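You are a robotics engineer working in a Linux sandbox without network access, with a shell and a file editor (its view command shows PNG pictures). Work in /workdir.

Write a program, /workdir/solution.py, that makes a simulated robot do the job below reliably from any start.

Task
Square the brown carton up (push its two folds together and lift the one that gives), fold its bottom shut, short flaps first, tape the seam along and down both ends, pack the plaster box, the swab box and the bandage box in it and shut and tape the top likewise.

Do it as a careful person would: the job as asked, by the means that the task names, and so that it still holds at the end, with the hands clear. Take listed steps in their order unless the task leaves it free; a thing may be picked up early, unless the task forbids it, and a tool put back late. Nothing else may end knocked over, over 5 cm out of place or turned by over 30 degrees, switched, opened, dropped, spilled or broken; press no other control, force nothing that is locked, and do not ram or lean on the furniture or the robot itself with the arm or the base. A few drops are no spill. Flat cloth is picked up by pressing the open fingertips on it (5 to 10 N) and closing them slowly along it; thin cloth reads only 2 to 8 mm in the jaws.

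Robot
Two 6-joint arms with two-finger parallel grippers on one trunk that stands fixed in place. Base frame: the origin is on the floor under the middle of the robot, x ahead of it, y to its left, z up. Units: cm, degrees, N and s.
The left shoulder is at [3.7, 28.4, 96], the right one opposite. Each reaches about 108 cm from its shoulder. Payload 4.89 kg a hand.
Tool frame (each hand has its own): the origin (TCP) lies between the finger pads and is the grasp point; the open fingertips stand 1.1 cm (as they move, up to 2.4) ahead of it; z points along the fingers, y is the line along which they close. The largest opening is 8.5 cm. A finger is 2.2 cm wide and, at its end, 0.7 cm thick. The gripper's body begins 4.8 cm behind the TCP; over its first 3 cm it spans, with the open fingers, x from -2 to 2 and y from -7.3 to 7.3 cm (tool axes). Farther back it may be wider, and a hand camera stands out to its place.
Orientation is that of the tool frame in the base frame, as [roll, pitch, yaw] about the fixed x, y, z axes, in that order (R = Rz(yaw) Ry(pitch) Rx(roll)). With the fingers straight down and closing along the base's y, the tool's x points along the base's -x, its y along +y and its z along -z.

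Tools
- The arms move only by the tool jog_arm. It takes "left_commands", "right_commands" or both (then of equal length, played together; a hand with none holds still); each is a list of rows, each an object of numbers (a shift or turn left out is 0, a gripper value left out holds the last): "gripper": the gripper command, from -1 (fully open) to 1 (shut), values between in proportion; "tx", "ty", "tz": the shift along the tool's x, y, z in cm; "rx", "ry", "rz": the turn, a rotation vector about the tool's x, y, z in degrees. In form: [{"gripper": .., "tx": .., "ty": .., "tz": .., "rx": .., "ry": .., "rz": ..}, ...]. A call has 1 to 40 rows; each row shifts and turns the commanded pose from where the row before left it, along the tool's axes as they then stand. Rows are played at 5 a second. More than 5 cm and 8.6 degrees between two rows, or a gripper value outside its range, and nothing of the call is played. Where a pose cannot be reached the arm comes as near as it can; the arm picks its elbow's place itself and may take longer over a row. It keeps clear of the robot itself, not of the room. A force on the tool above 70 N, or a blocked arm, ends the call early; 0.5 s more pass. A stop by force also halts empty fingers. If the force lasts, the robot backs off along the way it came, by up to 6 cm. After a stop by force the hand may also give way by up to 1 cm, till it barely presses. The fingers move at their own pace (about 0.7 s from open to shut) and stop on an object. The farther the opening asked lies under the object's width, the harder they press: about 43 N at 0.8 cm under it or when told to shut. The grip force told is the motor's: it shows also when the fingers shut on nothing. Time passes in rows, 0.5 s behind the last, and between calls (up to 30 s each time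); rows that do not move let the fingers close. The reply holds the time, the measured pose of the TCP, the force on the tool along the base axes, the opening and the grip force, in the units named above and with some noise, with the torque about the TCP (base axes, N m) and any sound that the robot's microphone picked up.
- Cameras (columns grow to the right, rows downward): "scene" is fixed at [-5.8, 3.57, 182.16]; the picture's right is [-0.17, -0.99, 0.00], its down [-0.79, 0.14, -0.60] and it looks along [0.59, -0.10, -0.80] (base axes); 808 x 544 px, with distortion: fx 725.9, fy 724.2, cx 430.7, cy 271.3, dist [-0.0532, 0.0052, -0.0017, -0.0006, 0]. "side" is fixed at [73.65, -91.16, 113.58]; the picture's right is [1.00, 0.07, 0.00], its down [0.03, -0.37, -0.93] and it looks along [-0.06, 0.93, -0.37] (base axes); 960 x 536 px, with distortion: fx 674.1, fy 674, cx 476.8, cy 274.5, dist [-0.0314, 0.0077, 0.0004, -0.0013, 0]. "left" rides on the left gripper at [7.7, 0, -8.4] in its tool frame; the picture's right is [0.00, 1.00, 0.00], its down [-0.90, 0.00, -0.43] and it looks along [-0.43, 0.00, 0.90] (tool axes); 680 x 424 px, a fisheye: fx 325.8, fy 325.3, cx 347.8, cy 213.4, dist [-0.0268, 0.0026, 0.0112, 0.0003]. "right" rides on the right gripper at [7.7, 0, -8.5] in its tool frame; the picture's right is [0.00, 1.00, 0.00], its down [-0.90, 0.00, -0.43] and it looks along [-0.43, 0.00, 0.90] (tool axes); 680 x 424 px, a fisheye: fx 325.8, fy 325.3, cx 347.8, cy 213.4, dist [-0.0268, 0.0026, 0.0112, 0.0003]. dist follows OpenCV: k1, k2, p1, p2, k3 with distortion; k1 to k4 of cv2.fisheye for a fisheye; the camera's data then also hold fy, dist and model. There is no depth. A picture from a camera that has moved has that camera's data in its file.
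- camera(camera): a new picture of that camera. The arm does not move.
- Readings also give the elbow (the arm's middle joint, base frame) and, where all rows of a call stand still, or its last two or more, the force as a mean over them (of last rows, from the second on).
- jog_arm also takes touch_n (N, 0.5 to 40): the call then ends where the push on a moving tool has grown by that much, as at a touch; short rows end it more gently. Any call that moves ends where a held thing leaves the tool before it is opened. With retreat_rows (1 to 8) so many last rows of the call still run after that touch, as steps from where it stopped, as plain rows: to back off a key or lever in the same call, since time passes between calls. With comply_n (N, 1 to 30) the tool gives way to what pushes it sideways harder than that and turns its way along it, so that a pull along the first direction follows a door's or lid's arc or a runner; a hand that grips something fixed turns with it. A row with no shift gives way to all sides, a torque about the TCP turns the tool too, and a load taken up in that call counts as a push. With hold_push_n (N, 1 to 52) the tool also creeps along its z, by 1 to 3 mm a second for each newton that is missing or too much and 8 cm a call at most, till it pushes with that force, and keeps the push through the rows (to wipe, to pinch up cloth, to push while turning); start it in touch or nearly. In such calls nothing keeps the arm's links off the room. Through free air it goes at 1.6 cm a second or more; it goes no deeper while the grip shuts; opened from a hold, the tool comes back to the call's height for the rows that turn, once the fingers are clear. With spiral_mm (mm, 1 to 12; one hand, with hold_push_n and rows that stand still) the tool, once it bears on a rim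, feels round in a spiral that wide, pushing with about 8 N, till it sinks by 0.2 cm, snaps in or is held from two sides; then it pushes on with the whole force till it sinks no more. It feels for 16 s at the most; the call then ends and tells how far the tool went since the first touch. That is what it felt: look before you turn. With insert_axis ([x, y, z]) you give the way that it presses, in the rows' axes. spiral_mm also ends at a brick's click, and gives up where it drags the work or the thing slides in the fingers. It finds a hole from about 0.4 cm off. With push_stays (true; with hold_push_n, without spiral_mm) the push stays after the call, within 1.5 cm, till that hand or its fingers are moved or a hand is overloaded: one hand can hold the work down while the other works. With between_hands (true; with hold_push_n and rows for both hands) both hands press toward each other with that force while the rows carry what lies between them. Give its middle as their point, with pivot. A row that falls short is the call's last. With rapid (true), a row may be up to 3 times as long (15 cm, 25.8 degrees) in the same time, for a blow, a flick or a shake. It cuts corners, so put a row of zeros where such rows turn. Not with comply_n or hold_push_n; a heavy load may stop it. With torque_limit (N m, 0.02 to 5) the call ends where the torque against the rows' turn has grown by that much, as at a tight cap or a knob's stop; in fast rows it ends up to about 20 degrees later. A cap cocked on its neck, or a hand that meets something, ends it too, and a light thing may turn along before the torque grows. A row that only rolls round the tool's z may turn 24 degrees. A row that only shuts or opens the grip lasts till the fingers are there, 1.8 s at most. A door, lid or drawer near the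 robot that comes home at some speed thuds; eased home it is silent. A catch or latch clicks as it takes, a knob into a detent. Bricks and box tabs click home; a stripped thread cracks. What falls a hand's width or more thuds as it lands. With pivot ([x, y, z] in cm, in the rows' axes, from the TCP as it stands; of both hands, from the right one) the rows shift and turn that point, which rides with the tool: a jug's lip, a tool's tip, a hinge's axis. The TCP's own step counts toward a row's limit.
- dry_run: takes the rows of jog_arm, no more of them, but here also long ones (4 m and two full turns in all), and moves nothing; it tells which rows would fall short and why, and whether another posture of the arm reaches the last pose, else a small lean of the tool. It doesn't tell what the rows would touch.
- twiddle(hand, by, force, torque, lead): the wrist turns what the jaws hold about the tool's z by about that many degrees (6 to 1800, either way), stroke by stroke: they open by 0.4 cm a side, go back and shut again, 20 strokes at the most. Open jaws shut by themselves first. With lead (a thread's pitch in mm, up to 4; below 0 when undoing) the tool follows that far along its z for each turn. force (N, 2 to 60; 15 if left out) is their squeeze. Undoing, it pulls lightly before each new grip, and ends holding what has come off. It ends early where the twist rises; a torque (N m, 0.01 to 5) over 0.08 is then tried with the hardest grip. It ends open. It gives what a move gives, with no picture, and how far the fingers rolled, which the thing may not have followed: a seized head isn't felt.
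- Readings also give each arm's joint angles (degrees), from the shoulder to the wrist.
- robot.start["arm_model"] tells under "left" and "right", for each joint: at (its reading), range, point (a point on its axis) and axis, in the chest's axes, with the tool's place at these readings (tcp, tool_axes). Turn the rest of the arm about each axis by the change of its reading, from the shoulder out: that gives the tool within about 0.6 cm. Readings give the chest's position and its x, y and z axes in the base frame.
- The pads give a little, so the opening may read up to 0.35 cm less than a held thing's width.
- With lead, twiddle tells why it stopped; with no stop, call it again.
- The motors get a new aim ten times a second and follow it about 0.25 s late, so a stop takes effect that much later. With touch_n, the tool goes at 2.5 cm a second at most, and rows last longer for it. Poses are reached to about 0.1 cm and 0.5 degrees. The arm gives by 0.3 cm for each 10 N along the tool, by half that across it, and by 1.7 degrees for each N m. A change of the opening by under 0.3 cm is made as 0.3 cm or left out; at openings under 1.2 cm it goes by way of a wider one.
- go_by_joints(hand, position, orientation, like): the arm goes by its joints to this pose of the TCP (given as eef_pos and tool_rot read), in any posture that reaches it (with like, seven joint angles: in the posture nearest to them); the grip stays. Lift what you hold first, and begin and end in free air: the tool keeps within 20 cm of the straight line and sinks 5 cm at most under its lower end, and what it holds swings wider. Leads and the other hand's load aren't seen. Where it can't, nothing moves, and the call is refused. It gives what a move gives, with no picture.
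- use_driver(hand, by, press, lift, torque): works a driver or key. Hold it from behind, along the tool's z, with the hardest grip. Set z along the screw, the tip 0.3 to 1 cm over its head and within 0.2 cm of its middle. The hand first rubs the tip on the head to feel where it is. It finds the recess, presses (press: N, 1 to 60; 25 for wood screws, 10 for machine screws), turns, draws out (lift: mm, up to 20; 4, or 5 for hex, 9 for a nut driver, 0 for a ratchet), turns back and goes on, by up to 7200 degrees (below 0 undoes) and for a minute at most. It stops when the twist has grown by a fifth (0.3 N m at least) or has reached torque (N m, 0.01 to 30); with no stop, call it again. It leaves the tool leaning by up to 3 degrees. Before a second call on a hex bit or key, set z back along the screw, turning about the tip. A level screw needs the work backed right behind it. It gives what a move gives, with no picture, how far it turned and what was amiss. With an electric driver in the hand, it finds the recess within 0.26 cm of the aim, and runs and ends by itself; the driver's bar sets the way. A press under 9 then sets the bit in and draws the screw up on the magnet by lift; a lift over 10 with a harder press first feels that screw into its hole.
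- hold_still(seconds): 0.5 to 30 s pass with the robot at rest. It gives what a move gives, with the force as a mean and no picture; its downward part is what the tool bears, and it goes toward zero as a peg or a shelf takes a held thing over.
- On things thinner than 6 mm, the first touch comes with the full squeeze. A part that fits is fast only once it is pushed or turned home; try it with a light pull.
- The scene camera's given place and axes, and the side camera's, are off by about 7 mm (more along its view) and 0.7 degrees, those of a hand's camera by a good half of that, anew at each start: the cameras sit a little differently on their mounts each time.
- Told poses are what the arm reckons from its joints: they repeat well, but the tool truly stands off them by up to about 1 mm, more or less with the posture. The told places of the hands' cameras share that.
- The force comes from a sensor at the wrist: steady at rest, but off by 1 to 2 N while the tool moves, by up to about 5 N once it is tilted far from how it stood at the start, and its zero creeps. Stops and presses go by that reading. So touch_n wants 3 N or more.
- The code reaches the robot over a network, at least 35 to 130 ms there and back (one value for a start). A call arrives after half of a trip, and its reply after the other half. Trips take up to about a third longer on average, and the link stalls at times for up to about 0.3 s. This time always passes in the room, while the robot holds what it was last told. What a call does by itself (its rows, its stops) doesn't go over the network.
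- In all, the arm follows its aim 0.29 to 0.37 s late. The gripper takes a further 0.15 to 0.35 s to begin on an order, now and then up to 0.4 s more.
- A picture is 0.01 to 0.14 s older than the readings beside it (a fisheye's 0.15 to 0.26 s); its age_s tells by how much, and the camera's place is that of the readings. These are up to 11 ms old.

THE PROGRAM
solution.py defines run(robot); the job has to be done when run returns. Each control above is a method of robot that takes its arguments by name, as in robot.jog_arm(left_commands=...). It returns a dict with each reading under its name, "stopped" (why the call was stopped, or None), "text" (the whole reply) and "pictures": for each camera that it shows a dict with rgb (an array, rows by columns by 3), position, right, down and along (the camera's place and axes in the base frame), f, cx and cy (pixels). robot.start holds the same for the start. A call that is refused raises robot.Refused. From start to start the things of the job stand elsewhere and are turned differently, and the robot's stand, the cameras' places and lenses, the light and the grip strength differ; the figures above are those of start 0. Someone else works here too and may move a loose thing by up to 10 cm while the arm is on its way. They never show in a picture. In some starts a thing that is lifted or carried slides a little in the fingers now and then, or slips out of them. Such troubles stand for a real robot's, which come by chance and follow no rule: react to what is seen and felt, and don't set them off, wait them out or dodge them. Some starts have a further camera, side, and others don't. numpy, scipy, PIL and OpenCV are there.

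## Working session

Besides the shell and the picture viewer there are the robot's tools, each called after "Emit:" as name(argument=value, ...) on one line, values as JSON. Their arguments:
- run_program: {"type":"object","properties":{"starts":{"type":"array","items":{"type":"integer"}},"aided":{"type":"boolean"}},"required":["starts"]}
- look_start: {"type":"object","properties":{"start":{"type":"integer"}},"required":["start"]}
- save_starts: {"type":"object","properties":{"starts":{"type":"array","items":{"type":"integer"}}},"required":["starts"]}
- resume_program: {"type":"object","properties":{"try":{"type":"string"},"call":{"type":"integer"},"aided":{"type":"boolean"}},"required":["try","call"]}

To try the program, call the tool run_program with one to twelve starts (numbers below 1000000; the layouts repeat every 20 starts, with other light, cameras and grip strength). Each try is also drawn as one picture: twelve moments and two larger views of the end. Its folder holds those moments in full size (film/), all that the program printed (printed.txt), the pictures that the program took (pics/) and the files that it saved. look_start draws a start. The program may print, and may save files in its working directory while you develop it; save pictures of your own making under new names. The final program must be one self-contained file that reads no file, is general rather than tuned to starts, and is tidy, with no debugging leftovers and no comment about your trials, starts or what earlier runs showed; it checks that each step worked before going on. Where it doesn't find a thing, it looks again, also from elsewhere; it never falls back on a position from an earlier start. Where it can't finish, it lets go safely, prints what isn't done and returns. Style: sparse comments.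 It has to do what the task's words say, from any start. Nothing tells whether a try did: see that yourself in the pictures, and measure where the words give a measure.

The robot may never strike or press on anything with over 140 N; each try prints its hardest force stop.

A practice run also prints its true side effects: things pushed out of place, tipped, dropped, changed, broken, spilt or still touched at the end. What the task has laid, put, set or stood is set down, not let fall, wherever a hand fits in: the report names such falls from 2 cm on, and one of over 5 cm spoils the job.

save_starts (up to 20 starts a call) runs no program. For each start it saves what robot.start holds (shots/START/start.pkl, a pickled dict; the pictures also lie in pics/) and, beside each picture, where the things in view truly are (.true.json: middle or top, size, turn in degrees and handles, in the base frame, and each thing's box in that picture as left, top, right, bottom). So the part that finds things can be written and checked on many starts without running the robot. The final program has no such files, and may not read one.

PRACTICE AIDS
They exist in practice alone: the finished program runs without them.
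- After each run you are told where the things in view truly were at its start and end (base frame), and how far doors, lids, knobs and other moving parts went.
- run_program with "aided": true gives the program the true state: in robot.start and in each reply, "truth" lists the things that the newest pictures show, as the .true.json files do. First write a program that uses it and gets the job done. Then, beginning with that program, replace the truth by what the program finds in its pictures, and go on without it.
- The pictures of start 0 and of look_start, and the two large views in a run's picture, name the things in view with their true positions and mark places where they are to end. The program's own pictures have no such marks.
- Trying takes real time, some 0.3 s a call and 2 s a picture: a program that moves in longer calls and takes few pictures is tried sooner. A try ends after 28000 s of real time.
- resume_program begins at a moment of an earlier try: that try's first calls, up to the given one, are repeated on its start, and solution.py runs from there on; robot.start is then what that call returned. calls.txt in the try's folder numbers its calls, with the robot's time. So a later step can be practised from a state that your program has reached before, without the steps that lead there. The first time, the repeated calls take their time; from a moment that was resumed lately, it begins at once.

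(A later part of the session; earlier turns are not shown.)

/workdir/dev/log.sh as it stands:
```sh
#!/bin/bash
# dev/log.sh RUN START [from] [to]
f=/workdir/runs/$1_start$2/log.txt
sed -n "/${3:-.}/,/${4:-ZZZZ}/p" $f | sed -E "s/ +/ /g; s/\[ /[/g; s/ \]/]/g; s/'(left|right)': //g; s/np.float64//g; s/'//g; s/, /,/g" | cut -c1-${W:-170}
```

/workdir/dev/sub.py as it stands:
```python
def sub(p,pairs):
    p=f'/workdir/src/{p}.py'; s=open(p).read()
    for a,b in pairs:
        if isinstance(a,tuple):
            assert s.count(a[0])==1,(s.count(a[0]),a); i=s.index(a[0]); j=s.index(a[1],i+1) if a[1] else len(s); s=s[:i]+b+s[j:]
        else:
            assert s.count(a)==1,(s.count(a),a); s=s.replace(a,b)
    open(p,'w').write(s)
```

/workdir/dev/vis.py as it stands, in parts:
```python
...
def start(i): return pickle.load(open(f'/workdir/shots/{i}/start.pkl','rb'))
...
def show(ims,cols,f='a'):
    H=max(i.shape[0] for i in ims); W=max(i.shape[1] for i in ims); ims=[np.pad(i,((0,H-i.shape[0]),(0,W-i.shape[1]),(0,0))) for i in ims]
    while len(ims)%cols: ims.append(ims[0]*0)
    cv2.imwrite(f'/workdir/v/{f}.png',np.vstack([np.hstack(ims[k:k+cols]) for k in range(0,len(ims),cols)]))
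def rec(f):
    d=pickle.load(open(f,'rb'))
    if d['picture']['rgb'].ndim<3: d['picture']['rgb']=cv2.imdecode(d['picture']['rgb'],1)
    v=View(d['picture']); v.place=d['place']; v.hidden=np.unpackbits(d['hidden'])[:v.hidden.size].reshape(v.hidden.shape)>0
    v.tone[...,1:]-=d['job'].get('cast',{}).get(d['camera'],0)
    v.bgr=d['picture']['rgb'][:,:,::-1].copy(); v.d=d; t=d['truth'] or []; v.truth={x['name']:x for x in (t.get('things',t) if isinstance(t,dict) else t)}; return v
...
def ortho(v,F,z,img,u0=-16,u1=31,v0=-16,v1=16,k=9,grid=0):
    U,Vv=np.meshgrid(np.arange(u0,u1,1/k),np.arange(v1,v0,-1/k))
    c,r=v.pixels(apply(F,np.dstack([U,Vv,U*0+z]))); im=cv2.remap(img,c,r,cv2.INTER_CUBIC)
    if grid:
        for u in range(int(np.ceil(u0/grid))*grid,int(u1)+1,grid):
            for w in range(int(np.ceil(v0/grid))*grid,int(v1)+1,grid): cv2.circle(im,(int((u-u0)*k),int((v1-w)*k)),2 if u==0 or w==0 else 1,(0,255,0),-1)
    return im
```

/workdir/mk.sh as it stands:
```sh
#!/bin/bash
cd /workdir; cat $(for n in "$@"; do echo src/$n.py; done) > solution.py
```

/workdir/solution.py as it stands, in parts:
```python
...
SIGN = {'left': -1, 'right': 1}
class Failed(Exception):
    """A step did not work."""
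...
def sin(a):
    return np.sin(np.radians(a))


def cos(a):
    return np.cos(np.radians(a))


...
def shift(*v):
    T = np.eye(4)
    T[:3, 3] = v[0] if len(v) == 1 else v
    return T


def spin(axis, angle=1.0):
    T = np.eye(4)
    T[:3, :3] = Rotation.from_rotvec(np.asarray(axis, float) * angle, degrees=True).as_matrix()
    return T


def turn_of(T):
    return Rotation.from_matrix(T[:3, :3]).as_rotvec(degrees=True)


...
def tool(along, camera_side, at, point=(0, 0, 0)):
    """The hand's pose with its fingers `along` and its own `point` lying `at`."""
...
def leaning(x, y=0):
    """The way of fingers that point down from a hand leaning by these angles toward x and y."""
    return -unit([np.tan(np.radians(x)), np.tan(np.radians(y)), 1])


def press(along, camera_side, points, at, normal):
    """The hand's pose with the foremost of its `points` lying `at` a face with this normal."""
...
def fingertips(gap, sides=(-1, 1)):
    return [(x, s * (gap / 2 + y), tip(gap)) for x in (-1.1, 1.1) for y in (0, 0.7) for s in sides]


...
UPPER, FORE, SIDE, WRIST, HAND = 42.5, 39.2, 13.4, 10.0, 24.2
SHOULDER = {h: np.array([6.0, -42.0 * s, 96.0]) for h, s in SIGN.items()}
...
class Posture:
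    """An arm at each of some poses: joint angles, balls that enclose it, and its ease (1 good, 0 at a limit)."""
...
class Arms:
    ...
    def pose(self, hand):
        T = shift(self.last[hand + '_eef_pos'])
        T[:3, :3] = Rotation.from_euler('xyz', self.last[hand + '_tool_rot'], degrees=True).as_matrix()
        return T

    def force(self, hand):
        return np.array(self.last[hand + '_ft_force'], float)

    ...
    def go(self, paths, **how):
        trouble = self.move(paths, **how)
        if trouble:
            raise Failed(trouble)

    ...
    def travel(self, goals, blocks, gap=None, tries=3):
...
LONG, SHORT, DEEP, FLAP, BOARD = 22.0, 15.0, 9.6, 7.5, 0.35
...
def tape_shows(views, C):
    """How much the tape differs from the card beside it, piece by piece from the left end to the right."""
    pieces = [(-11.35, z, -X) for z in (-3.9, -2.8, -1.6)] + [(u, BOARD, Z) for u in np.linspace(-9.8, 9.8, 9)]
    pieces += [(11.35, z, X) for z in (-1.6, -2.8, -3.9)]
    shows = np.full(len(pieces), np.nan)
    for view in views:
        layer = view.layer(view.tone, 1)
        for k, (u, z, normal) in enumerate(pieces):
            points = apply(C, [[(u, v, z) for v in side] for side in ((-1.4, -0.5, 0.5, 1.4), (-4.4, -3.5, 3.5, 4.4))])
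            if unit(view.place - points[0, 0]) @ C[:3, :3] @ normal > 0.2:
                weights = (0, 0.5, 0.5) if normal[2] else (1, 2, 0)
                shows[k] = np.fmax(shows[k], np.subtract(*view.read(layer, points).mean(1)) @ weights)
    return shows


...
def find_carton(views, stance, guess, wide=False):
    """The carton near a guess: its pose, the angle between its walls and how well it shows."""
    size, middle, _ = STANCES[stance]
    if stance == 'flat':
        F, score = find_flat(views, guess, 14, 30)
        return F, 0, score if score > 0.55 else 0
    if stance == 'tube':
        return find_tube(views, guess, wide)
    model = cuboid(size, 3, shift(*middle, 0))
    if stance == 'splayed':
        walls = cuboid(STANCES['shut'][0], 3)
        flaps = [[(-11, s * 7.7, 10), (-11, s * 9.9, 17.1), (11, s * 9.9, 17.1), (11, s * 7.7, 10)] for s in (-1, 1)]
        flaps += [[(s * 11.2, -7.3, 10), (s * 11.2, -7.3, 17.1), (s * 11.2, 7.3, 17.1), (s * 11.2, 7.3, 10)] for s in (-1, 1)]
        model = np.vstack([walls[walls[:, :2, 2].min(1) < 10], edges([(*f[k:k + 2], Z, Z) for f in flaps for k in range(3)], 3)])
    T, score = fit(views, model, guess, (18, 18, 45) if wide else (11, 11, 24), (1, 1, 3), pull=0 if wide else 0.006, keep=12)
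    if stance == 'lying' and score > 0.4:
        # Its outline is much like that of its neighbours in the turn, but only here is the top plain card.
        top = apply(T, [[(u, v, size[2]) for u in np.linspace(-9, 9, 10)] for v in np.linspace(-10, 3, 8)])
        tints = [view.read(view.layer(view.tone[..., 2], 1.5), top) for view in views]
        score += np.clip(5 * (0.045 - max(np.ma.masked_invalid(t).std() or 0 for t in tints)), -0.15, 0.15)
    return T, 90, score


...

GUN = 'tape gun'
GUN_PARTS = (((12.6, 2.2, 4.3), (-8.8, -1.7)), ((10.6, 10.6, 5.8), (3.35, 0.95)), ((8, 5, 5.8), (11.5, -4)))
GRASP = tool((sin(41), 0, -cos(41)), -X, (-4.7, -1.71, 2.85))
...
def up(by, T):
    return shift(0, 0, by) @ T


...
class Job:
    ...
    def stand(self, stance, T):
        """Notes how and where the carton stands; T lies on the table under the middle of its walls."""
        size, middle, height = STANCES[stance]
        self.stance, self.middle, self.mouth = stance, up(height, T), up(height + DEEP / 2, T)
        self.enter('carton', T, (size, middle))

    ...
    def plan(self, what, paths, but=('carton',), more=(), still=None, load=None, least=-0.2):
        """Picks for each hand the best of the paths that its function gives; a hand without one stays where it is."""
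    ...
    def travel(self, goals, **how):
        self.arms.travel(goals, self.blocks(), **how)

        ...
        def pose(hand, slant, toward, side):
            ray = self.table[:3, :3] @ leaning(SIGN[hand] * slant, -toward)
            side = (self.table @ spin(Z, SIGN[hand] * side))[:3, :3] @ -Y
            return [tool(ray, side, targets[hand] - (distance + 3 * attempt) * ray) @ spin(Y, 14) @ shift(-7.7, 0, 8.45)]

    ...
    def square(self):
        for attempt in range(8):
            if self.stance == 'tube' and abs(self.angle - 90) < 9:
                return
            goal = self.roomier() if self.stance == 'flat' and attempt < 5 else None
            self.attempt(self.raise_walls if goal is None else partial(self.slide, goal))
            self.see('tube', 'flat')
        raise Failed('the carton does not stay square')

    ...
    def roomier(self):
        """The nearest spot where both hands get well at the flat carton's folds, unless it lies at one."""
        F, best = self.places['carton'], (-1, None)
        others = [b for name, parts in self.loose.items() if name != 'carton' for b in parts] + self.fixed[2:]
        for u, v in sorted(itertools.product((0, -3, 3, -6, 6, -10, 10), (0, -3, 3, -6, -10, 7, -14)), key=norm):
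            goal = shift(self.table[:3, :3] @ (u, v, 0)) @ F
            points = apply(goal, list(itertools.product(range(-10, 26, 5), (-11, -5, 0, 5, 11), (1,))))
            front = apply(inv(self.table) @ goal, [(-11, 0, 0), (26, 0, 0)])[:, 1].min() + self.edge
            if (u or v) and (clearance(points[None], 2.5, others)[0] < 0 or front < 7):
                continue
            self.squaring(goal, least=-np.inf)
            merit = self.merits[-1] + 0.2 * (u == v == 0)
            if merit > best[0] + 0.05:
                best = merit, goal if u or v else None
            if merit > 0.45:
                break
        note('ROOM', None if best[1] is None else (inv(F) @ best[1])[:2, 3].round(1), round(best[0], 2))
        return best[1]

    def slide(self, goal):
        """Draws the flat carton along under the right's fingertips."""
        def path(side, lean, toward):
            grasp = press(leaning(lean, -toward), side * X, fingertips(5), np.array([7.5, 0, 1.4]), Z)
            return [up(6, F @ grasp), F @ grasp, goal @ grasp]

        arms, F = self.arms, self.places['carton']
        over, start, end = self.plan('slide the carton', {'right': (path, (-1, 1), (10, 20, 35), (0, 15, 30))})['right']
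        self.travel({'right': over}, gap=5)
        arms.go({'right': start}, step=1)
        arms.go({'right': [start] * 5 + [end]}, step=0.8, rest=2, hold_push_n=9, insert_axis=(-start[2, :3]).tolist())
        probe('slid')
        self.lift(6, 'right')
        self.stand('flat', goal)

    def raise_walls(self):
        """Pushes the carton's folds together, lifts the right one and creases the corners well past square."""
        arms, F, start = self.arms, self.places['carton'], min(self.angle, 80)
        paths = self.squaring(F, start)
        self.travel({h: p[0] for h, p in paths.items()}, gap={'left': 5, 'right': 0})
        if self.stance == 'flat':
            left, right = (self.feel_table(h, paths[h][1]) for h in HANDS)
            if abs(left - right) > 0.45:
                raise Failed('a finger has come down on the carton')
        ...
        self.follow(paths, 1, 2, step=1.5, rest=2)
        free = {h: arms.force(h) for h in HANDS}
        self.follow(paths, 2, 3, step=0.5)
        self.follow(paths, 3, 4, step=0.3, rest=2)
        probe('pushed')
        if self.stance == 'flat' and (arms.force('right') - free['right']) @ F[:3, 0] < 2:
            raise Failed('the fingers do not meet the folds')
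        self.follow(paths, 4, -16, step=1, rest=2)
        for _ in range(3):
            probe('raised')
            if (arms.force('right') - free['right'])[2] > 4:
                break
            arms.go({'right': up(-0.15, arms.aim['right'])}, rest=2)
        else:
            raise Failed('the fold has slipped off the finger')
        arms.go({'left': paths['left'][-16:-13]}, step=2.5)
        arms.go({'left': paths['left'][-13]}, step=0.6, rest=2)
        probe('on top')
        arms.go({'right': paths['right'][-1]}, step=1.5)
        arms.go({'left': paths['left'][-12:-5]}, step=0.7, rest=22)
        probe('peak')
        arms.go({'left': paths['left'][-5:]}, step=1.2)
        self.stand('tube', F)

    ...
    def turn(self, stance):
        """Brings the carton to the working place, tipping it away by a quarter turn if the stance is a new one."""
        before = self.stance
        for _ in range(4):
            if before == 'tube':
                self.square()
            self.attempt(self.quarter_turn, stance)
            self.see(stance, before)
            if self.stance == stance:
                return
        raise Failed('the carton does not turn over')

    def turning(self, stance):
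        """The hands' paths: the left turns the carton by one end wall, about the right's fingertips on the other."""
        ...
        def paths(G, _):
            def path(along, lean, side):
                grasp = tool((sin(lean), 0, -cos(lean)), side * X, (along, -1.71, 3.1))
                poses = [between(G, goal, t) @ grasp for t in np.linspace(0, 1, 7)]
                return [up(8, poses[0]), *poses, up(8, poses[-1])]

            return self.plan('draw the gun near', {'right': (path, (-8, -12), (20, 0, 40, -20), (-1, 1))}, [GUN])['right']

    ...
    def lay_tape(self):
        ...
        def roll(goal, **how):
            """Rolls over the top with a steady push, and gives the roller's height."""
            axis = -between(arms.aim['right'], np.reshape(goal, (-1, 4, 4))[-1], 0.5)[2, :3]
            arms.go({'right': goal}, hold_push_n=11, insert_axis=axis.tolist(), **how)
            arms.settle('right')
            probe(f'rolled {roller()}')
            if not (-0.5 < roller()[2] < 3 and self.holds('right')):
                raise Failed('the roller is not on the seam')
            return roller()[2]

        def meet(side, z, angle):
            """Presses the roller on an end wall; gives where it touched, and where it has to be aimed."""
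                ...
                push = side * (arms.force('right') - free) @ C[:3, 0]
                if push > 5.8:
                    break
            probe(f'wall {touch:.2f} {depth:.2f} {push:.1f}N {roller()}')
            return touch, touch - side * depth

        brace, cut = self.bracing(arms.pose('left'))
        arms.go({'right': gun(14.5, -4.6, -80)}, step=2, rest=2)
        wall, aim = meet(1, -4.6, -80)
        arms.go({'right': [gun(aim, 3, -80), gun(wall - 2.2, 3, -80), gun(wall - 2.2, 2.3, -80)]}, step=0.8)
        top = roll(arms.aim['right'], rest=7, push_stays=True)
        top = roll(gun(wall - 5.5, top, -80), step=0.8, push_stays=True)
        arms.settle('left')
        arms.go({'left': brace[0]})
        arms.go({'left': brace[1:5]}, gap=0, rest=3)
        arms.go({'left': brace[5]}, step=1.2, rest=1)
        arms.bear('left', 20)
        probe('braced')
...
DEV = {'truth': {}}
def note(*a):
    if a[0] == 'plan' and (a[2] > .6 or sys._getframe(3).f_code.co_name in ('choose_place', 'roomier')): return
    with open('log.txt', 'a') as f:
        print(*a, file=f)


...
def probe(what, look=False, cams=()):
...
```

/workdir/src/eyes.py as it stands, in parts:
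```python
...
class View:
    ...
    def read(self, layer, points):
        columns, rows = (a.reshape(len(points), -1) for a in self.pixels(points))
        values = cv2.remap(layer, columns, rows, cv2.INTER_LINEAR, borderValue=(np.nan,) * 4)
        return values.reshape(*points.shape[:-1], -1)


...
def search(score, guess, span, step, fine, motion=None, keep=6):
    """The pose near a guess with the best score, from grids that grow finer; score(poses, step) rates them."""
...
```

```bash
cd /workdir; W=150 dev/log.sh 055 218 "ROOM" | head -24; echo =====; W=150 dev/log.sh 055 235 "shut " | cut -c1-110 | uniq -c | awk 'NR<6 || /draw|SEE/' | head -14
```

```text
ROOM [-0.1 -3.] 0.72
[slid] t=23.0 | l [-17.36 -2.37 30.17] F [2.1 -0.9 -0.8] g 8.51 | r [7.17 -2.9 3.02] F [-1. 1.1 7.4] g 4.9
SEE #9 carton at [-7.3 -15.3] 0 [(tube,0.0),(flat,0.79)] flat 0 
ROOM None 0.72
plan square the carton 0.52 {(),(1,15)}
table 71.98 seen 72.5 [-0.2 -0.6 -0.1]
table 71.91 seen 72.5 [-0.5 -0.6 0.]
plan square the carton 0.54 {(),(1,15)}
[pushed] t=58.4 | l [-12.61 0.01 1.79] F [-8.6 -1.5 2.3] g 5.05 | r [27.4 0.1 2.53] F [10.1 -0.1 -0.7] g 0.0
[raised] t=64.9 | l [-13.08 -0.04 1.89] F [-0.2 -1.3 -1.7] g 5.05 | r [12.86 0.08 17.14] F [1.3 -1.1 4.2] g 0.0
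[on top] t=70.4 | l [-0.4 -0.05 17.31] F [2.1 -1.1 0.7] g 5.05 | r [12.83 0.05 16.92] F [-0.8 -0.4 -0.3] g 0.0
[peak] t=81.2 | l [-11.14 -0.04 13.24] F [2.4 -0.9 -0.6] g 5.05 | r [15.83 0.09 19.84] F [-0.8 -0.2 -0.2] g 0.0
SEE #11 carton at [-15.2 -15.4] 1 [(tube,0.53),(flat,0.0)] tube 34 
plan square the carton -0.43 {(),(-1,0)}
[TROUBLE no way for the arms to square the carton] t=88.2 | l [-10.7 -1.4 37.32] F [2.3 -1.3 -0.6] g 8.51 | r [22.23 -8.25 38.76] F [-0.3 -0.7 -1.1] g
SEE #13 carton at [-15.3 -15.4] 1 [(tube,0.52),(flat,0.0)] tube 34 
plan square the carton -0.43 {(),(-1,0)}
[TROUBLE no way for the arms to square the carton] t=102.3 | l [-18.43 -1.34 37.32] F [2.5 -2. -0.4] g 8.51 | r [18.33 -6.58 36.9] F [1.2 -1.1 -1.8] g
SEE #15 carton at [-22.6 -15.3] 1 [(tube,0.51),(flat,0.61)] flat 0 
ROOM None -0.23
plan square the carton -0.43 {(),(-1,0)}
[TROUBLE no way for the arms to square the carton] t=116.6 | l [-11.28 -1.59 37.39] F [2.7 -1.3 -0.9] g 8.51 | r [25.4 -6.74 36.73] F [1.1 -0.8 -1.4] 
SEE #17 carton at [-15.3 -15.4] 1 [(tube,0.55),(flat,0.0)] tube 34 
plan square the carton -0.43 {(),(-1,0)}
=====
      1 [shut 0.21] t=158.2 | l [-4.24 0. 18.9] F [3. 1.1 19.1] g 8.67 | r [4.78 -8.42 24.8] F [0.5 -2.2 1.5] g 0.0
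      1 SEE #13 carton at [-9.7 -19.5] -1 [(capped,0.63)] capped 90 
      1 SEE #13 carton at [-9.8 -19.6] -1 0 seam 0 
      1 SEE #14 red tape gun at [32.5 -7.3] 92 1.0 
      1 plan take the gun 0.5 {(8,),None}
      1 SEE #15 red tape gun at [32.6 -7.3] 92 0.97 
      1 SEE #17 carton at [-9.7 -19.5] -1 [(capped,0.61)] capped 90 
      1 SEE #17 carton at [-9.7 -19.5] -1 0 seam 0 
      1 SEE #18 red tape gun at [35.5 -17.9] 162 1.0 
      1 SEE #19 red tape gun at [35.7 -17.9] 161 1.0 
      1 plan draw the gun near -2.37 {(-8,-20,-1),None}
```

```bash
cd /workdir; for s in 212 216 243; do echo == $s; W=105 dev/log.sh 055 $s "PLACE" | grep -E "TROUBLE|DROPPED|TAPE|PACKED|^short|^route|HELD|SEE.*gun" | sed -E 's/ \| l.*//' | uniq -c | sed 's/^ *//' | head -${N:-26}; done
```

```text
== 212
1 SEE #16 red tape gun at [36.5 -3.] 75 1.0 
1 SEE #17 red tape gun at [35.9 -4.3] 75 1.0 
1 SEE #18 red tape gun at [36.5 -3.] 75 1.0 
1 HELD 3.9 0.55
1 TAPE [0.25 0.29 0.27 0.41 0.41 0.41 0.42 0.42 0.42 0.43 0.43 0.43 0.23 0.25 0.25]
1 PACKED 51 [4.92 0.27]
1 [DROPPED] t=428.6 stopped in row 4 (left hand): the held thing left the tool; the commanded pose is now t
1 PACKED 54 [-27.67 5.15]
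1 [DROPPED] t=460.1 stopped in row 15 (left hand): the held thing left the tool; the commanded pose is now 
1 PACKED
1 PACKED 30 [-16.6 3.99]
1 PACKED 44 [-4.23 0.64]
1 PACKED 56 [5.46 0.44]
1 SEE #56 red tape gun at [36.7 -3.1] 75 1.0 
1 SEE #57 red tape gun at [36.1 -4.4] 75 1.0 
1 SEE #58 red tape gun at [36.7 -3.1] 75 1.0 
1 HELD 3.7 0.58
1 TAPE [0.27 0.25 0.24 0.41 0.41 0.41 0.42 0.43 0.42 0.43 0.43 0.43 0.26 0.24 0.25]
== 216
1 SEE #14 red tape gun at [33.2 -10.] 90 1.0 
1 SEE #15 red tape gun at [33. -10.7] 90 1.0 
1 HELD 1.3 0.64
1 TAPE [0.29 0.28 0.25 0.38 -0. -0. -0.01 -0. -0. 0.1 0.43 0.38 0.25 0.25 0.24]
1 TAPE [0.29 0.29 0.28 0.38 -0. -0. -0. -0. -0. 0.15 0.43 0.39 0.25 0.25 0.24]
1 SEE #23 red tape gun at [33.2 -10.4] 89 1.0 
1 SEE #24 red tape gun at [33. -11.2] 89 0.98 
1 HELD 1.8 0.65
1 TAPE [0.29 0.28 0.26 0.4 0.41 0.42 0.41 0.42 0.42 0.43 0.42 0.38 0.26 0.24 0.24]
1 PACKED 48 [4.51 -0.05]
1 PACKED 45 [-4.77 0.7]
1 PACKED 52 [5.13 -0.11]
1 SEE #50 red tape gun at [33.3 -10.4] 89 1.0 
1 SEE #51 red tape gun at [33.2 -11.1] 89 1.0 
1 HELD 0.6 0.67
1 TAPE [0.26 0.23 0.24 0.4 0.3 -0. -0. -0. -0. 0.18 0.43 0.39 0.27 0.25 0.26]
1 TAPE [0.26 0.24 0.24 0.42 0.3 -0. -0. -0. -0. 0.26 0.43 0.39 0.3 0.26 0.27]
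1 SEE #59 red tape gun at [33.1 -10.3] 90 1.0 
1 SEE #60 red tape gun at [33. -11.1] 90 1.0 
1 HELD 1.3 0.67
1 TAPE [0.26 0.25 0.25 0.4 0.41 0.42 0.42 0.43 0.16 0.16 0.44 0.39 0.27 0.25 0.25]
== 243
1 route -0.84
1 SEE #16 red tape gun at [33.8 -4.4] 82 1.0 
1 SEE #17 red tape gun at [33.8 -4.5] 82 1.0 
1 SEE #18 red tape gun at [33.6 -4.7] 82 1.0 
1 SEE #19 red tape gun at [34.8 -2.] 82 1.0 
1 SEE #20 red tape gun at [34.7 -2.3] 82 1.0 
1 route -0.37
1 HELD 2.0 0.56
1 [TROUBLE out of reach] t=270.0
1 TAPE [0. -0.01 0.01 0.38 0.41 0.41 0.41 0.41 0.4 0.39 0.38 0.36 nan nan nan]
1 TAPE [0. -0. 0.01 0.43 0.43 0.44 0.43 0.43 0.43 0.43 0.42 0.42 0.2 0.19 0.18]
1 SEE #32 red tape gun at [34.8 -2.3] 82 1.0 
1 SEE #33 red tape gun at [34.7 -2.7] 81 1.0 
1 route -0.39
1 HELD 1.8 0.61
1 [TROUBLE out of reach] t=427.6
1 route -0.55
1 TAPE [0.03 0.05 0.01 0.42 0.41 0.42 0.42 0.43 0.42 0.42 0.42 0.43 nan nan nan]
1 TAPE [0.03 0.05 0.02 0.42 0.41 0.42 0.43 0.43 0.42 0.42 0.42 0.43 nan nan nan]
1 SEE #41 red tape gun at [34.9 -2.3] 82 1.0 
1 SEE #42 red tape gun at [34.7 -2.8] 81 1.0 
1 route -0.37
1 HELD 2.5 0.63
1 [TROUBLE out of reach] t=548.9
1 route -0.53
1 TAPE [0.01 0.03 0.02 0.41 0.41 0.42 0.43 0.42 0.42 0.42 0.41 0.43 nan nan nan]
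```

```bash
cd /workdir; grep -E "^\[(rolled|gun ready|braced)" runs/055_start216/log.txt | tr -s ' ' | sed -E 's/\| l \[[^]]*\] /| l /; s/ g [0-9.]+//g' | cut -c1-150 | sed -n '1,5p;16,20p'; echo; grep -E "^\[(rolled|gun ready|braced)" runs/055_start200/log.txt | tr -s ' ' | sed -E 's/\| l \[[^]]*\] /| l /; s/ g [0-9.]+//g' | cut -c1-150 | head -5
cat > /tmp/a.py <<'E'
exec(open('/workdir/dev/vis.py').read())
import os
ims=[]
n=max(int(f[5:8]) for f in os.listdir('runs/055_start216') if f.startswith('view'))
for k in (17,n-1,n):
    v=rec(f'runs/055_start216/view_{k:03d}.pkl'); C=v.d['job']['mouth']
    ims.append(ortho(v,C,.35,v.bgr,-14,14,-9,9,k=11))
show(ims,3)
E
python3 /tmp/a.py
```

```text
[gun ready] t=181.7 | l F [ 0.7 0.2 20. ] | r [14.52 -0.23 38.67] F [ 0.3 -0.2 4. ]
[rolled [10.04 -0.02 1.89]] t=194.2 rip rip | l F [ 0.6 0.5 19.9] | r [10.27 0.05 38.18] F [-0.2 0.7 4.1]
[rolled [6.96 0.02 1.59]] t=195.9 | l F [ 0.8 0.7 19.9] | r [ 6.92 0.03 37.88] F [0.6 0.2 5.5]
[braced] t=206.3 rip | l F [-4.8 -0.6 19.7] | r [ 6.93 0.06 37.88] F [0.3 0.7 6.1]
[rolled [-10.67 -0.06 1.55]] t=214.0 snap rip | l F [-4.4 0.3 19.8] | r [-18.92 0. 35.98] F [0.3 0.8 7. ]
[gun ready] t=789.2 | l F [ 0.8 -1.4 18.7] | r [14.59 -0.05 31.29] F [1. 0.2 3.2]
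[rolled [ 9.65 -0.01 1.74]] t=801.9 rip rip | l F [ 0.5 -1.1 18.8] | r [ 9.87 0.02 30.88] F [-0.8 1. 3.6]
[rolled [6.59 0. 1.42]] t=803.6 | l F [ 0.8 -1. 18.7] | r [ 6.64 0.07 30.56] F [0.5 1.2 5.6]
[braced] t=812.2 rip | l F [-2.7 -0.6 19.6] | r [ 6.65 0.06 30.56] F [0.3 1.1 5.8]
[rolled [-11.05 -0.03 1.36]] t=820.0 snap rip rip rip | l F [-2.6 -0.4 19.4] | r [-19.35 0.1 28.61] F [0.6 1.7 8.4]

[gun ready] t=180.2 | l F [ 3.5 -0.3 19.6] | r [14.65 -0.03 39.05] F [ 0. 1.2 -5.6]
[rolled [10.33 0.18 1.56]] t=192.6 rip rip | l F [ 3. 0.4 19.3] | r [10.34 0.06 37.85] F [0.1 1.4 7.3]
[rolled [ 7.2 -0.08 1.57]] t=194.4 rip | l F [ 3. 0.3 18.8] | r [ 7.15 -0. 37.86] F [1.6 0.7 6.5]
[braced] t=203.7 | l F [-1.8 -1.6 18.6] | r [ 7.12 0.03 37.85] F [1.1 1.3 5.8]
[rolled [-10.13 -0.15 1.45]] t=211.5 rip rip rip rip rip | l F [-1.4 0.7 20. ] | r [-18.7 0.11 35.72] F [1. 1.4 6.2]
```

View /workdir/v/a.png

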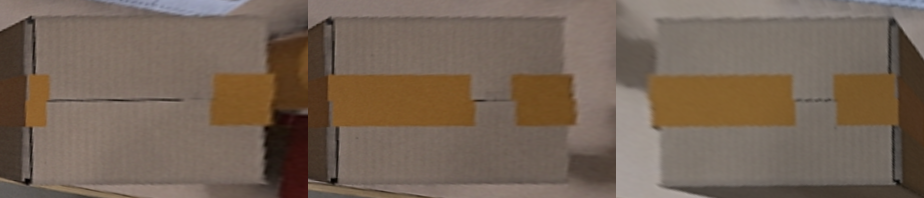

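```bash
cd /workdir; grep -E "^\[" runs/055_start216/log.txt | tr -s ' ' | sed -E 's/\| l .*\| r/| r/; s/ stopped.*\|/ |/' | cut -c1-120 | sed -n '1,16p'; python3 - <<'E'
import re,glob
for f in sorted(glob.glob('/workdir/runs/05[35]_*/log.txt')):
    t=open(f).read(); g=lambda tag:[round(float(re.search(r'\| r \[[^]]*\] F \[([^]]*)\]',l).group(1).split()[2]),1) for l in t.split('\n') if l.startswith('['+tag+']')]
    print(f[-11:-8],'gun',g('gun')[:2],'ready',g('gun ready')[:2],'away',g('away')[:2],'raised',g('raised'),'top',g('on top'),'peak',g('peak'))
E
```

```text
[pushed] t=31.4 | r [27.37 -0.08 3.53] F [ 8.9 -1.7 1.1] g 0.0
[raised] t=37.9 | r [12.83 -0. 18.2 ] F [ 0.9 -2.2 6.4] g 0.0
[on top] t=43.6 | r [12.85 -0. 18.2 ] F [ 1.2 -1.6 6.3] g 0.0
[peak] t=54.7 | r [15.84 -0.03 20.94] F [-1.4 -1.3 0.1] g 0.0
[turned 7.0] t=98.1 | r [12.81 -2.93 13.74] F [ 7.1 -2.9 7. ] g 0.0
[short flaps 4.9] t=124.7 | r [13.57 2.4 29.65] F [-0.9 -3.4 4.4] g 0.0
[front flap 3.1 16.1] t=136.5 | r [ 3.75 -4.43 19.89] F [-4.1 2.5 21.9] g 0.0
[shut 0.09] t=151.6 | r [ 4.72 -8.51 24.82] F [-0.3 -0.8 5.3] g 0.0
[gun] t=175.9 | r [42.26 -2.6 7.8 ] F [-0. 0.9 1.8] g 2.2
[gun ready] t=181.7 | r [14.52 -0.23 38.67] F [ 0.3 -0.2 4. ] g 2.2
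[wall 12.42 1.25 8.4N [12.11 0.11 -4.48]] t=188.4 rip | r [11.47 -0. 31.8 ] F [8. 0.4 4. ] g 2.24
[rolled [10.04 -0.02 1.89]] t=194.2 rip rip | r [10.27 0.05 38.18] F [-0.2 0.7 4.1] g 2.2
[rolled [6.96 0.02 1.59]] t=195.9 | r [ 6.92 0.03 37.88] F [0.6 0.2 5.5] g 2.2
[braced] t=206.3 rip | r [ 6.93 0.06 37.88] F [0.3 0.7 6.1] g 2.2
[rolled [-10.67 -0.06 1.55]] t=214.0 snap rip | r [-18.92 0. 35.98] F [0.3 0.8 7. ] g 2.2
[wall -12.67 1.25 8.1N [-12.15 0.11 -0.31]] t=221.6 rip | r [-24.35 0.02 31.6 ] F [-8.5 -0.1 5.8] g 2.24
203 gun [-4.1] ready [-4.7] away [] raised [8.6] top [8.6] peak [0.0]
204 gun [-5.8, -5.2] ready [-6.5, -4.8] away [-6.0, -5.8] raised [4.1] top [4.0] peak [-0.4]
205 gun [-4.4, -4.2] ready [-4.5, -4.3] away [-4.7, -4.8] raised [5.6] top [5.2] peak [0.2]
207 gun [-5.6, -5.3] ready [-5.5, -5.1] away [-5.2, -6.0] raised [4.0] top [4.1] peak [-0.9]
208 gun [-3.4, -3.6] ready [-3.4, -3.1] away [-3.7, -2.8] raised [5.9] top [5.6] peak [0.5]
209 gun [] ready [] away [] raised [4.3, 7.4] top [7.3] peak [-0.5]
213 gun [-4.6, -4.5] ready [-4.4, -4.4] away [-4.5, -4.1] raised [6.1] top [5.9] peak [-0.5]
214 gun [-3.9, -4.3] ready [-4.0, -3.9] away [-3.1, -3.5] raised [4.6] top [4.6] peak [-0.3]
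215 gun [-4.9, -4.8] ready [-5.1] away [-4.9] raised [4.1] top [4.1] peak [-0.1]
217 gun [-4.6, -4.1] ready [-4.9, -4.9] away [-4.2, -4.0] raised [4.6] top [4.4] peak [-0.6]
219 gun [-3.7, -4.0] ready [-3.6, -4.0] away [-4.2, -4.1] raised [6.2] top [6.0] peak [0.5]
200 gun [-5.4, -5.5] ready [-5.6, -5.3] away [-5.7, -6.1] raised [5.2] top [5.4] peak [-0.1]
201 gun [-4.1, -3.4] ready [-3.6, -3.2] away [-3.5, -3.6] raised [6.9] top [6.3] peak [-0.2]
211 gun [-3.1, -3.5] ready [-3.2, -2.4] away [-3.4, -3.0] raised [5.6] top [4.6] peak [0.3]
212 gun [-3.2, -2.7] ready [-3.4, -3.3] away [-1.5, -1.6] raised [3.3, 5.6] top [6.4] peak [-0.5]
216 gun [1.8, 2.2] ready [4.0, 3.5] away [4.1, 3.9] raised [6.4] top [6.3] peak [0.1]
218 gun [] ready [] away [] raised [4.2] top [-0.3] peak [-0.2]
223 gun [-5.6, -5.8] ready [-5.4, -5.1] away [-5.6] raised [7.8] top [7.5] peak [-0.7]
229 gun [-3.0, -2.6] ready [-2.5, -2.9] away [-2.8, -3.1] raised [6.1] top [6.1] peak [0.5]
235 gun [-2.4] ready [] away [] raised [5.4] top [5.0] peak [-0.1]
243 gun [-3.5, -3.8] ready [-4.4, -4.8] away [] raised [7.2] top [7.8] peak [-0.4]
```

```bash
cd /workdir
cat > /tmp/e.py <<'E'
exec(open('/workdir/dev/sub.py').read())
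sub('steps',[
("""            arms.go({'right': goal}, hold_push_n=11, insert_axis""","""            arms.go({'right': goal}, hold_push_n=11.5 + zero, insert_axis"""),
("""        wall, aim = meet(1, -4.6, -80)
""","""        zero = float(arms.force('right')[2]) + GUN_WEIGHT
        wall, aim = meet(1, -4.6, -80)
"""),
("GUN = 'tape gun'\n","GUN, GUN_WEIGHT = 'tape gun', 4.5\n"),
("""        for _ in range(3):
            probe('raised')
            if (arms.force('right') - free['right'])[2] > 4:
                break
            arms.go({'right': up(-0.15, arms.aim['right'])}, rest=2)
        else:
            raise Failed('the fold has slipped off the finger')
        arms.go({'left': paths['left'][-16:-13]}, step=2.5)
""","""        for _ in range(4):
            probe('raised')
            if (arms.force('right') - free['right'])[2] > 6:
                break
            arms.go({'right': up(-0.12, arms.aim['right'])}, rest=2)
        for poses in (paths['left'][-17], paths['left'][-16:-13]):
            arms.go({'left': poses}, step=2.5, rest=1)
            if (arms.force('right') - free['right'])[2] < 3:
                raise Failed('the fold has slipped off the finger')
"""),
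("""            goal = self.roomier() if self.stance == 'flat' and attempt < 5 else None
""","""            goal = self.roomier() if self.angle < 70 and attempt < 6 else None
"""),
('''both hands get well at the flat carton's folds, unless''','''both hands get well at the carton's folds, unless'''),
(('    def slide(self, goal):','    def raise_walls'),'''    def slide(self, goal):
        """Presses the carton flat, and draws it along under the right's fingertips."""
        def path(side, lean, toward):
            grasps = [press(leaning(lean, -toward), side * X, fingertips(5), (SHORT * (cos(a) - 0.5), 0, SHORT * sin(a) + 1.4), Z)
                      for a in np.linspace(self.angle, 0, 5)]
            return [up(6, F @ grasps[0]), *(F @ grasps), goal @ grasps[-1]]

        arms, F = self.arms, self.places['carton']
        over, *down, start, end = self.plan('slide the carton', {'right': (path, (-1, 1), (10, 20, 35), (0, 15, 30))})['right']
        self.travel({'right': over}, gap=5)
        push = 9 + float(arms.force('right')[2])
        arms.go({'right': [*down, start]}, step=1)
        arms.go({'right': [start] * 5 + [end]}, step=0.8, rest=2, hold_push_n=max(push, 5), insert_axis=(-start[2, :3]).tolist())
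        probe('slid')
        self.lift(6 + SHORT * sin(self.angle), 'right')
        self.stand('tube' if self.angle else 'flat', goal)

'''),
])
sub('eyes',[
("return F, 0, score if score > 0.55 else 0","return F, 0, score - 0.13 if score > 0.55 else 0"),
("""    pieces = [(-11.35, z, -X) for z in (-3.9, -2.8, -1.6)] + [(u, BOARD, Z) for u in np.linspace(-9.8, 9.8, 9)]
    pieces += [(11.35, z, X) for z in (-1.6, -2.8, -3.9)]
""","""    down = np.linspace(-1.1, -4.1, 5)
    pieces = [(-11.35, z, -X) for z in down[::-1]] + [(u, BOARD, Z) for u in np.linspace(-10, 10, 27)] + [(11.35, z, X) for z in down]
"""),
])
E
python3 /tmp/e.py
cat > src/t7.py <<'E'


def fk(hand, q):
    s = SIGN[hand]; pan, lift, elbow, q3, bend, roll = q
    out = np.array([cos(pan), sin(pan), 0]); across = np.cross(Z, out); pitch = lift + elbow - q3
    link = cos(pitch) * out - sin(pitch) * Z
    end = UPPER * (sin(lift) * out + cos(lift) * Z) + FORE * (sin(lift + elbow) * out + cos(lift + elbow) * Z)
    z = s * cos(bend) * across + sin(bend) * (-sin(pitch) * out - cos(pitch) * Z)
    x = spin(z, s * roll)[:3, :3] @ -link
    return tool(z, x, SHOULDER[hand] + end + WRIST * link + s * SIDE * across + HAND * z)


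def run(robot):
    job = DEV['job'] = Job(robot); arms = job.arms
    q0 = Posture('right', [arms.pose('right')]).q[0]
    def dry(a, b, n=28):
        qs = [*np.linspace(q0, a, 13)[1:], *np.linspace(a, b, n + 1)[1:]]
        rows, A = [], arms.pose('right')
        for q in qs:
            T = fk('right', q); D, A = inv(A) @ T, T
            rows.append(dict(zip(('tx', 'ty', 'tz', 'rx', 'ry', 'rz'), map(float, [*D[:3, 3], *turn_of(D)]))))
        try:
            text = robot.dry_run(right_commands=rows)['text']
        except robot.Refused as e:
            return 'R' + str(e)[:30]
        m = re.search(r'\(row (\d+): ([^;]*)', text)
        return '-' if not m else (qs[int(m.group(1)) - 1].round(), m.group(2)[-12:], int(m.group(1)))
    for q3 in (150, 195):
        for end in (174, 6):
            r = [dry([-10, 10, 120, q3, 90 + 28 * np.sign(end - 90), roll], [-10, 10, 120, q3, end, roll]) for roll in (-165, -90, 0, 90, 130, 165)]
            note('bend', q3, end, [x if isinstance(x, str) else (int(x[0][4]), x[1], x[2]) for x in r])
    for lift, elbow, q3, bend in ((18, 136, 192, 146), (18, 136, 192, 120), (18, 136, 192, 90), (30, 136, 204, 146), (0, 136, 174, 146), (18, 120, 176, 146), (18, 145, 200, 146)):
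        r = dry([30, lift, elbow, q3, bend, 165], [100, lift, elbow, q3, bend, 165])
        note('pan', lift, elbow, q3, bend, r, '' if isinstance(r, str) else (fk('right', r[0]) @ shift(0, 0, -HAND))[:3, 3].round())
E
./mk.sh core eyes steps dev t7; python3 -c "
exec(open('solution.py').read())
print(Posture('right',[fk('right',[79,18,136,192,146,165])]).q)"; grep -B3 TROUBLE runs/055_start243/log.txt | head -4 | tr -s ' ' | cut -c1-170; grep -E "seam|hold the carton" runs/055_start243/log.txt | head -2
```

```text
[[ 79.  18. 136. 192. 146. 165.]]
[rolled [ 6.86 -0.03 1.18]] t=249.8 rip | l [-5.71 0.38 18.76] F [ 0.2 -2.4 20. ] g 8.72 | r [ 6.62 0.03 37.47] F [ 3. -0.8 6.2] g 2.2
[braced] t=259.1 | l [-5.7 6.23 19.85] F [-2.8 -3.1 21.9] g 0.0 | r [ 6.6 0.04 37.47] F [ 2.9 -0.1 6.2] g 2.2
[rolled [-10.85 -0.03 1.13]] t=266.9 rip rip rip rip rip | l [-5.7 6.24 19.85] F [-1.8 -2.3 19.6] g 0.0 | r [-19.25 0.06 35.49] F [ 2.8 -0.1 6.3] g 2.2
[TROUBLE out of reach] t=270.0 | l [-5.7 6.23 19.85] F [-1.8 -2.3 19.4] g 0.0 | r [-26.47 0.04 32.3 ] F [ 1.8 0.1 -3.7] g 2.2
SEE #15 carton at [ -9.8 -14.3] 46  0 seam 0 
plan hold the carton from behind -0.02 {'left': ((-30, 35), -5, 30), 'right': (-39,)}
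```

Emit:
resume_program(try="055_start243", call=1)

```text
start 243: the program ran to its end; ended at 8 s after 31 calls; force stops 0; side effects: none; picture: runs/056_start243/film.png
truly, at the start (base frame, cm): brown carton middle [40.9, -14.1, 72.2], turned -99.0 degrees; plaster box middle [31.5, 13.5, 73.6], turned -103.0 degrees; brown carton inside top [36.8, -13.4, 79.8], turned -99.0 degrees; swab box middle [41.6, 7.4, 73.9], turned -87.0 degrees; bandage box middle [52.6, 12.3, 73.8], turned 164.0 degrees; carton leaflet middle [64.5, -23.2, 85.3], turned -90.0 degrees; brown carton back top flap middle [47.1, -30.2, 73.1], turned to 0.0 degrees (shut 90.0, open 0.0); brown carton right top flap middle [46.2, -33.6, 72.4], turned to -0.0 degrees (shut 90.0, open 0.0); brown carton front top flap middle [49.5, -15.4, 72.2], turned to 0.0 degrees (shut 90.0, open 0.0); brown carton left top flap middle [49.6, -11.9, 72.8], turned to 0.0 degrees (shut 90.0, open 0.0); brown carton back wall middle [38.6, -28.9, 73.1], turned to 178.0 degrees (shut 90.0, open 0.0); brown carton right wall middle [38.1, -32.4, 72.4], turned to 2.0 degrees (shut 90.0, open 0.0); brown carton left wall middle [41.5, -10.6, 72.8], turned to 2.0 degrees (shut 90.0, open 0.0); red tape gun middle [50.3, -56.7, 74.9], turned -9.0 degrees; brown carton back bottom flap middle [30.1, -27.6, 73.1], turned to 0.0 degrees (shut 90.0, open 0.0); brown carton right bottom flap middle [29.9, -31.1, 72.4], turned to -0.0 degrees (shut 90.0, open 0.0)
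truly, at the end (base frame, cm): brown carton middle [40.9, -14.1, 72.2], turned -99.0 degrees; plaster box middle [31.5, 13.5, 73.6], turned -103.0 degrees; brown carton inside top [36.8, -13.4, 79.8], turned -99.0 degrees; swab box middle [41.6, 7.4, 73.9], turned -87.0 degrees; bandage box middle [52.6, 12.3, 73.8], turned 164.0 degrees; red tape gun middle [50.3, -56.7, 74.9], turned -9.0 degrees; brown carton left bottom flap middle [33.3, -9.4, 72.8], turned to 0.0 degrees (shut 90.0, open 0.0); brown carton left wall middle [41.5, -10.6, 72.8], turned to 2.0 degrees (shut 90.0, open 0.0); brown carton front bottom flap middle [32.4, -12.8, 72.2], turned to 0.0 degrees (shut 90.0, open 0.0); brown carton right wall middle [38.1, -32.4, 72.4], turned to 2.0 degrees (shut 90.0, open 0.0); brown carton right top flap middle [46.2, -33.6, 72.4], turned to -0.0 degrees (shut 90.0, open 0.0); brown carton left top flap middle [49.6, -11.9, 72.8], turned to 0.0 degrees (shut 90.0, open 0.0); brown carton right bottom flap middle [29.9, -31.1, 72.4], turned to -0.0 degrees (shut 90.0, open 0.0); brown carton back wall middle [38.6, -28.9, 73.1], turned to 178.0 degrees (shut 90.0, open 0.0); brown carton back top flap middle [47.1, -30.2, 73.1], turned to 0.0 degrees (shut 90.0, open 0.0)
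truly, parts that move: brown carton back top flap turns from 90 (shut) to 0 (open) degrees: 0 at the start, 0 to 0 on the way, 0 at the end; brown carton right top flap turns from 90 (shut) to 0 (open) degrees: -0 at the start, -0 to -0 on the way, -0 at the end; brown carton front top flap turns from 90 (shut) to 0 (open) degrees: 0 at the start, 0 to 0 on the way, 0 at the end; brown carton left top flap turns from 90 (shut) to 0 (open) degrees: 0 at the start, 0 to 0 on the way, 0 at the end; brown carton back wall turns from 90 (shut) to 0 (open) degrees: 178 at the start, 178 to 178 on the way, 178 at the end; brown carton right wall turns from 90 (shut) to 0 (open) degrees: 2 at the start, 2 to 2 on the way, 2 at the end; brown carton left wall turns from 90 (shut) to 0 (open) degrees: 2 at the start, 2 to 2 on the way, 2 at the end; brown carton back bottom flap turns from 90 (shut) to 0 (open) degrees: 0 at the start, 0 to 0 on the way, 0 at the end
```

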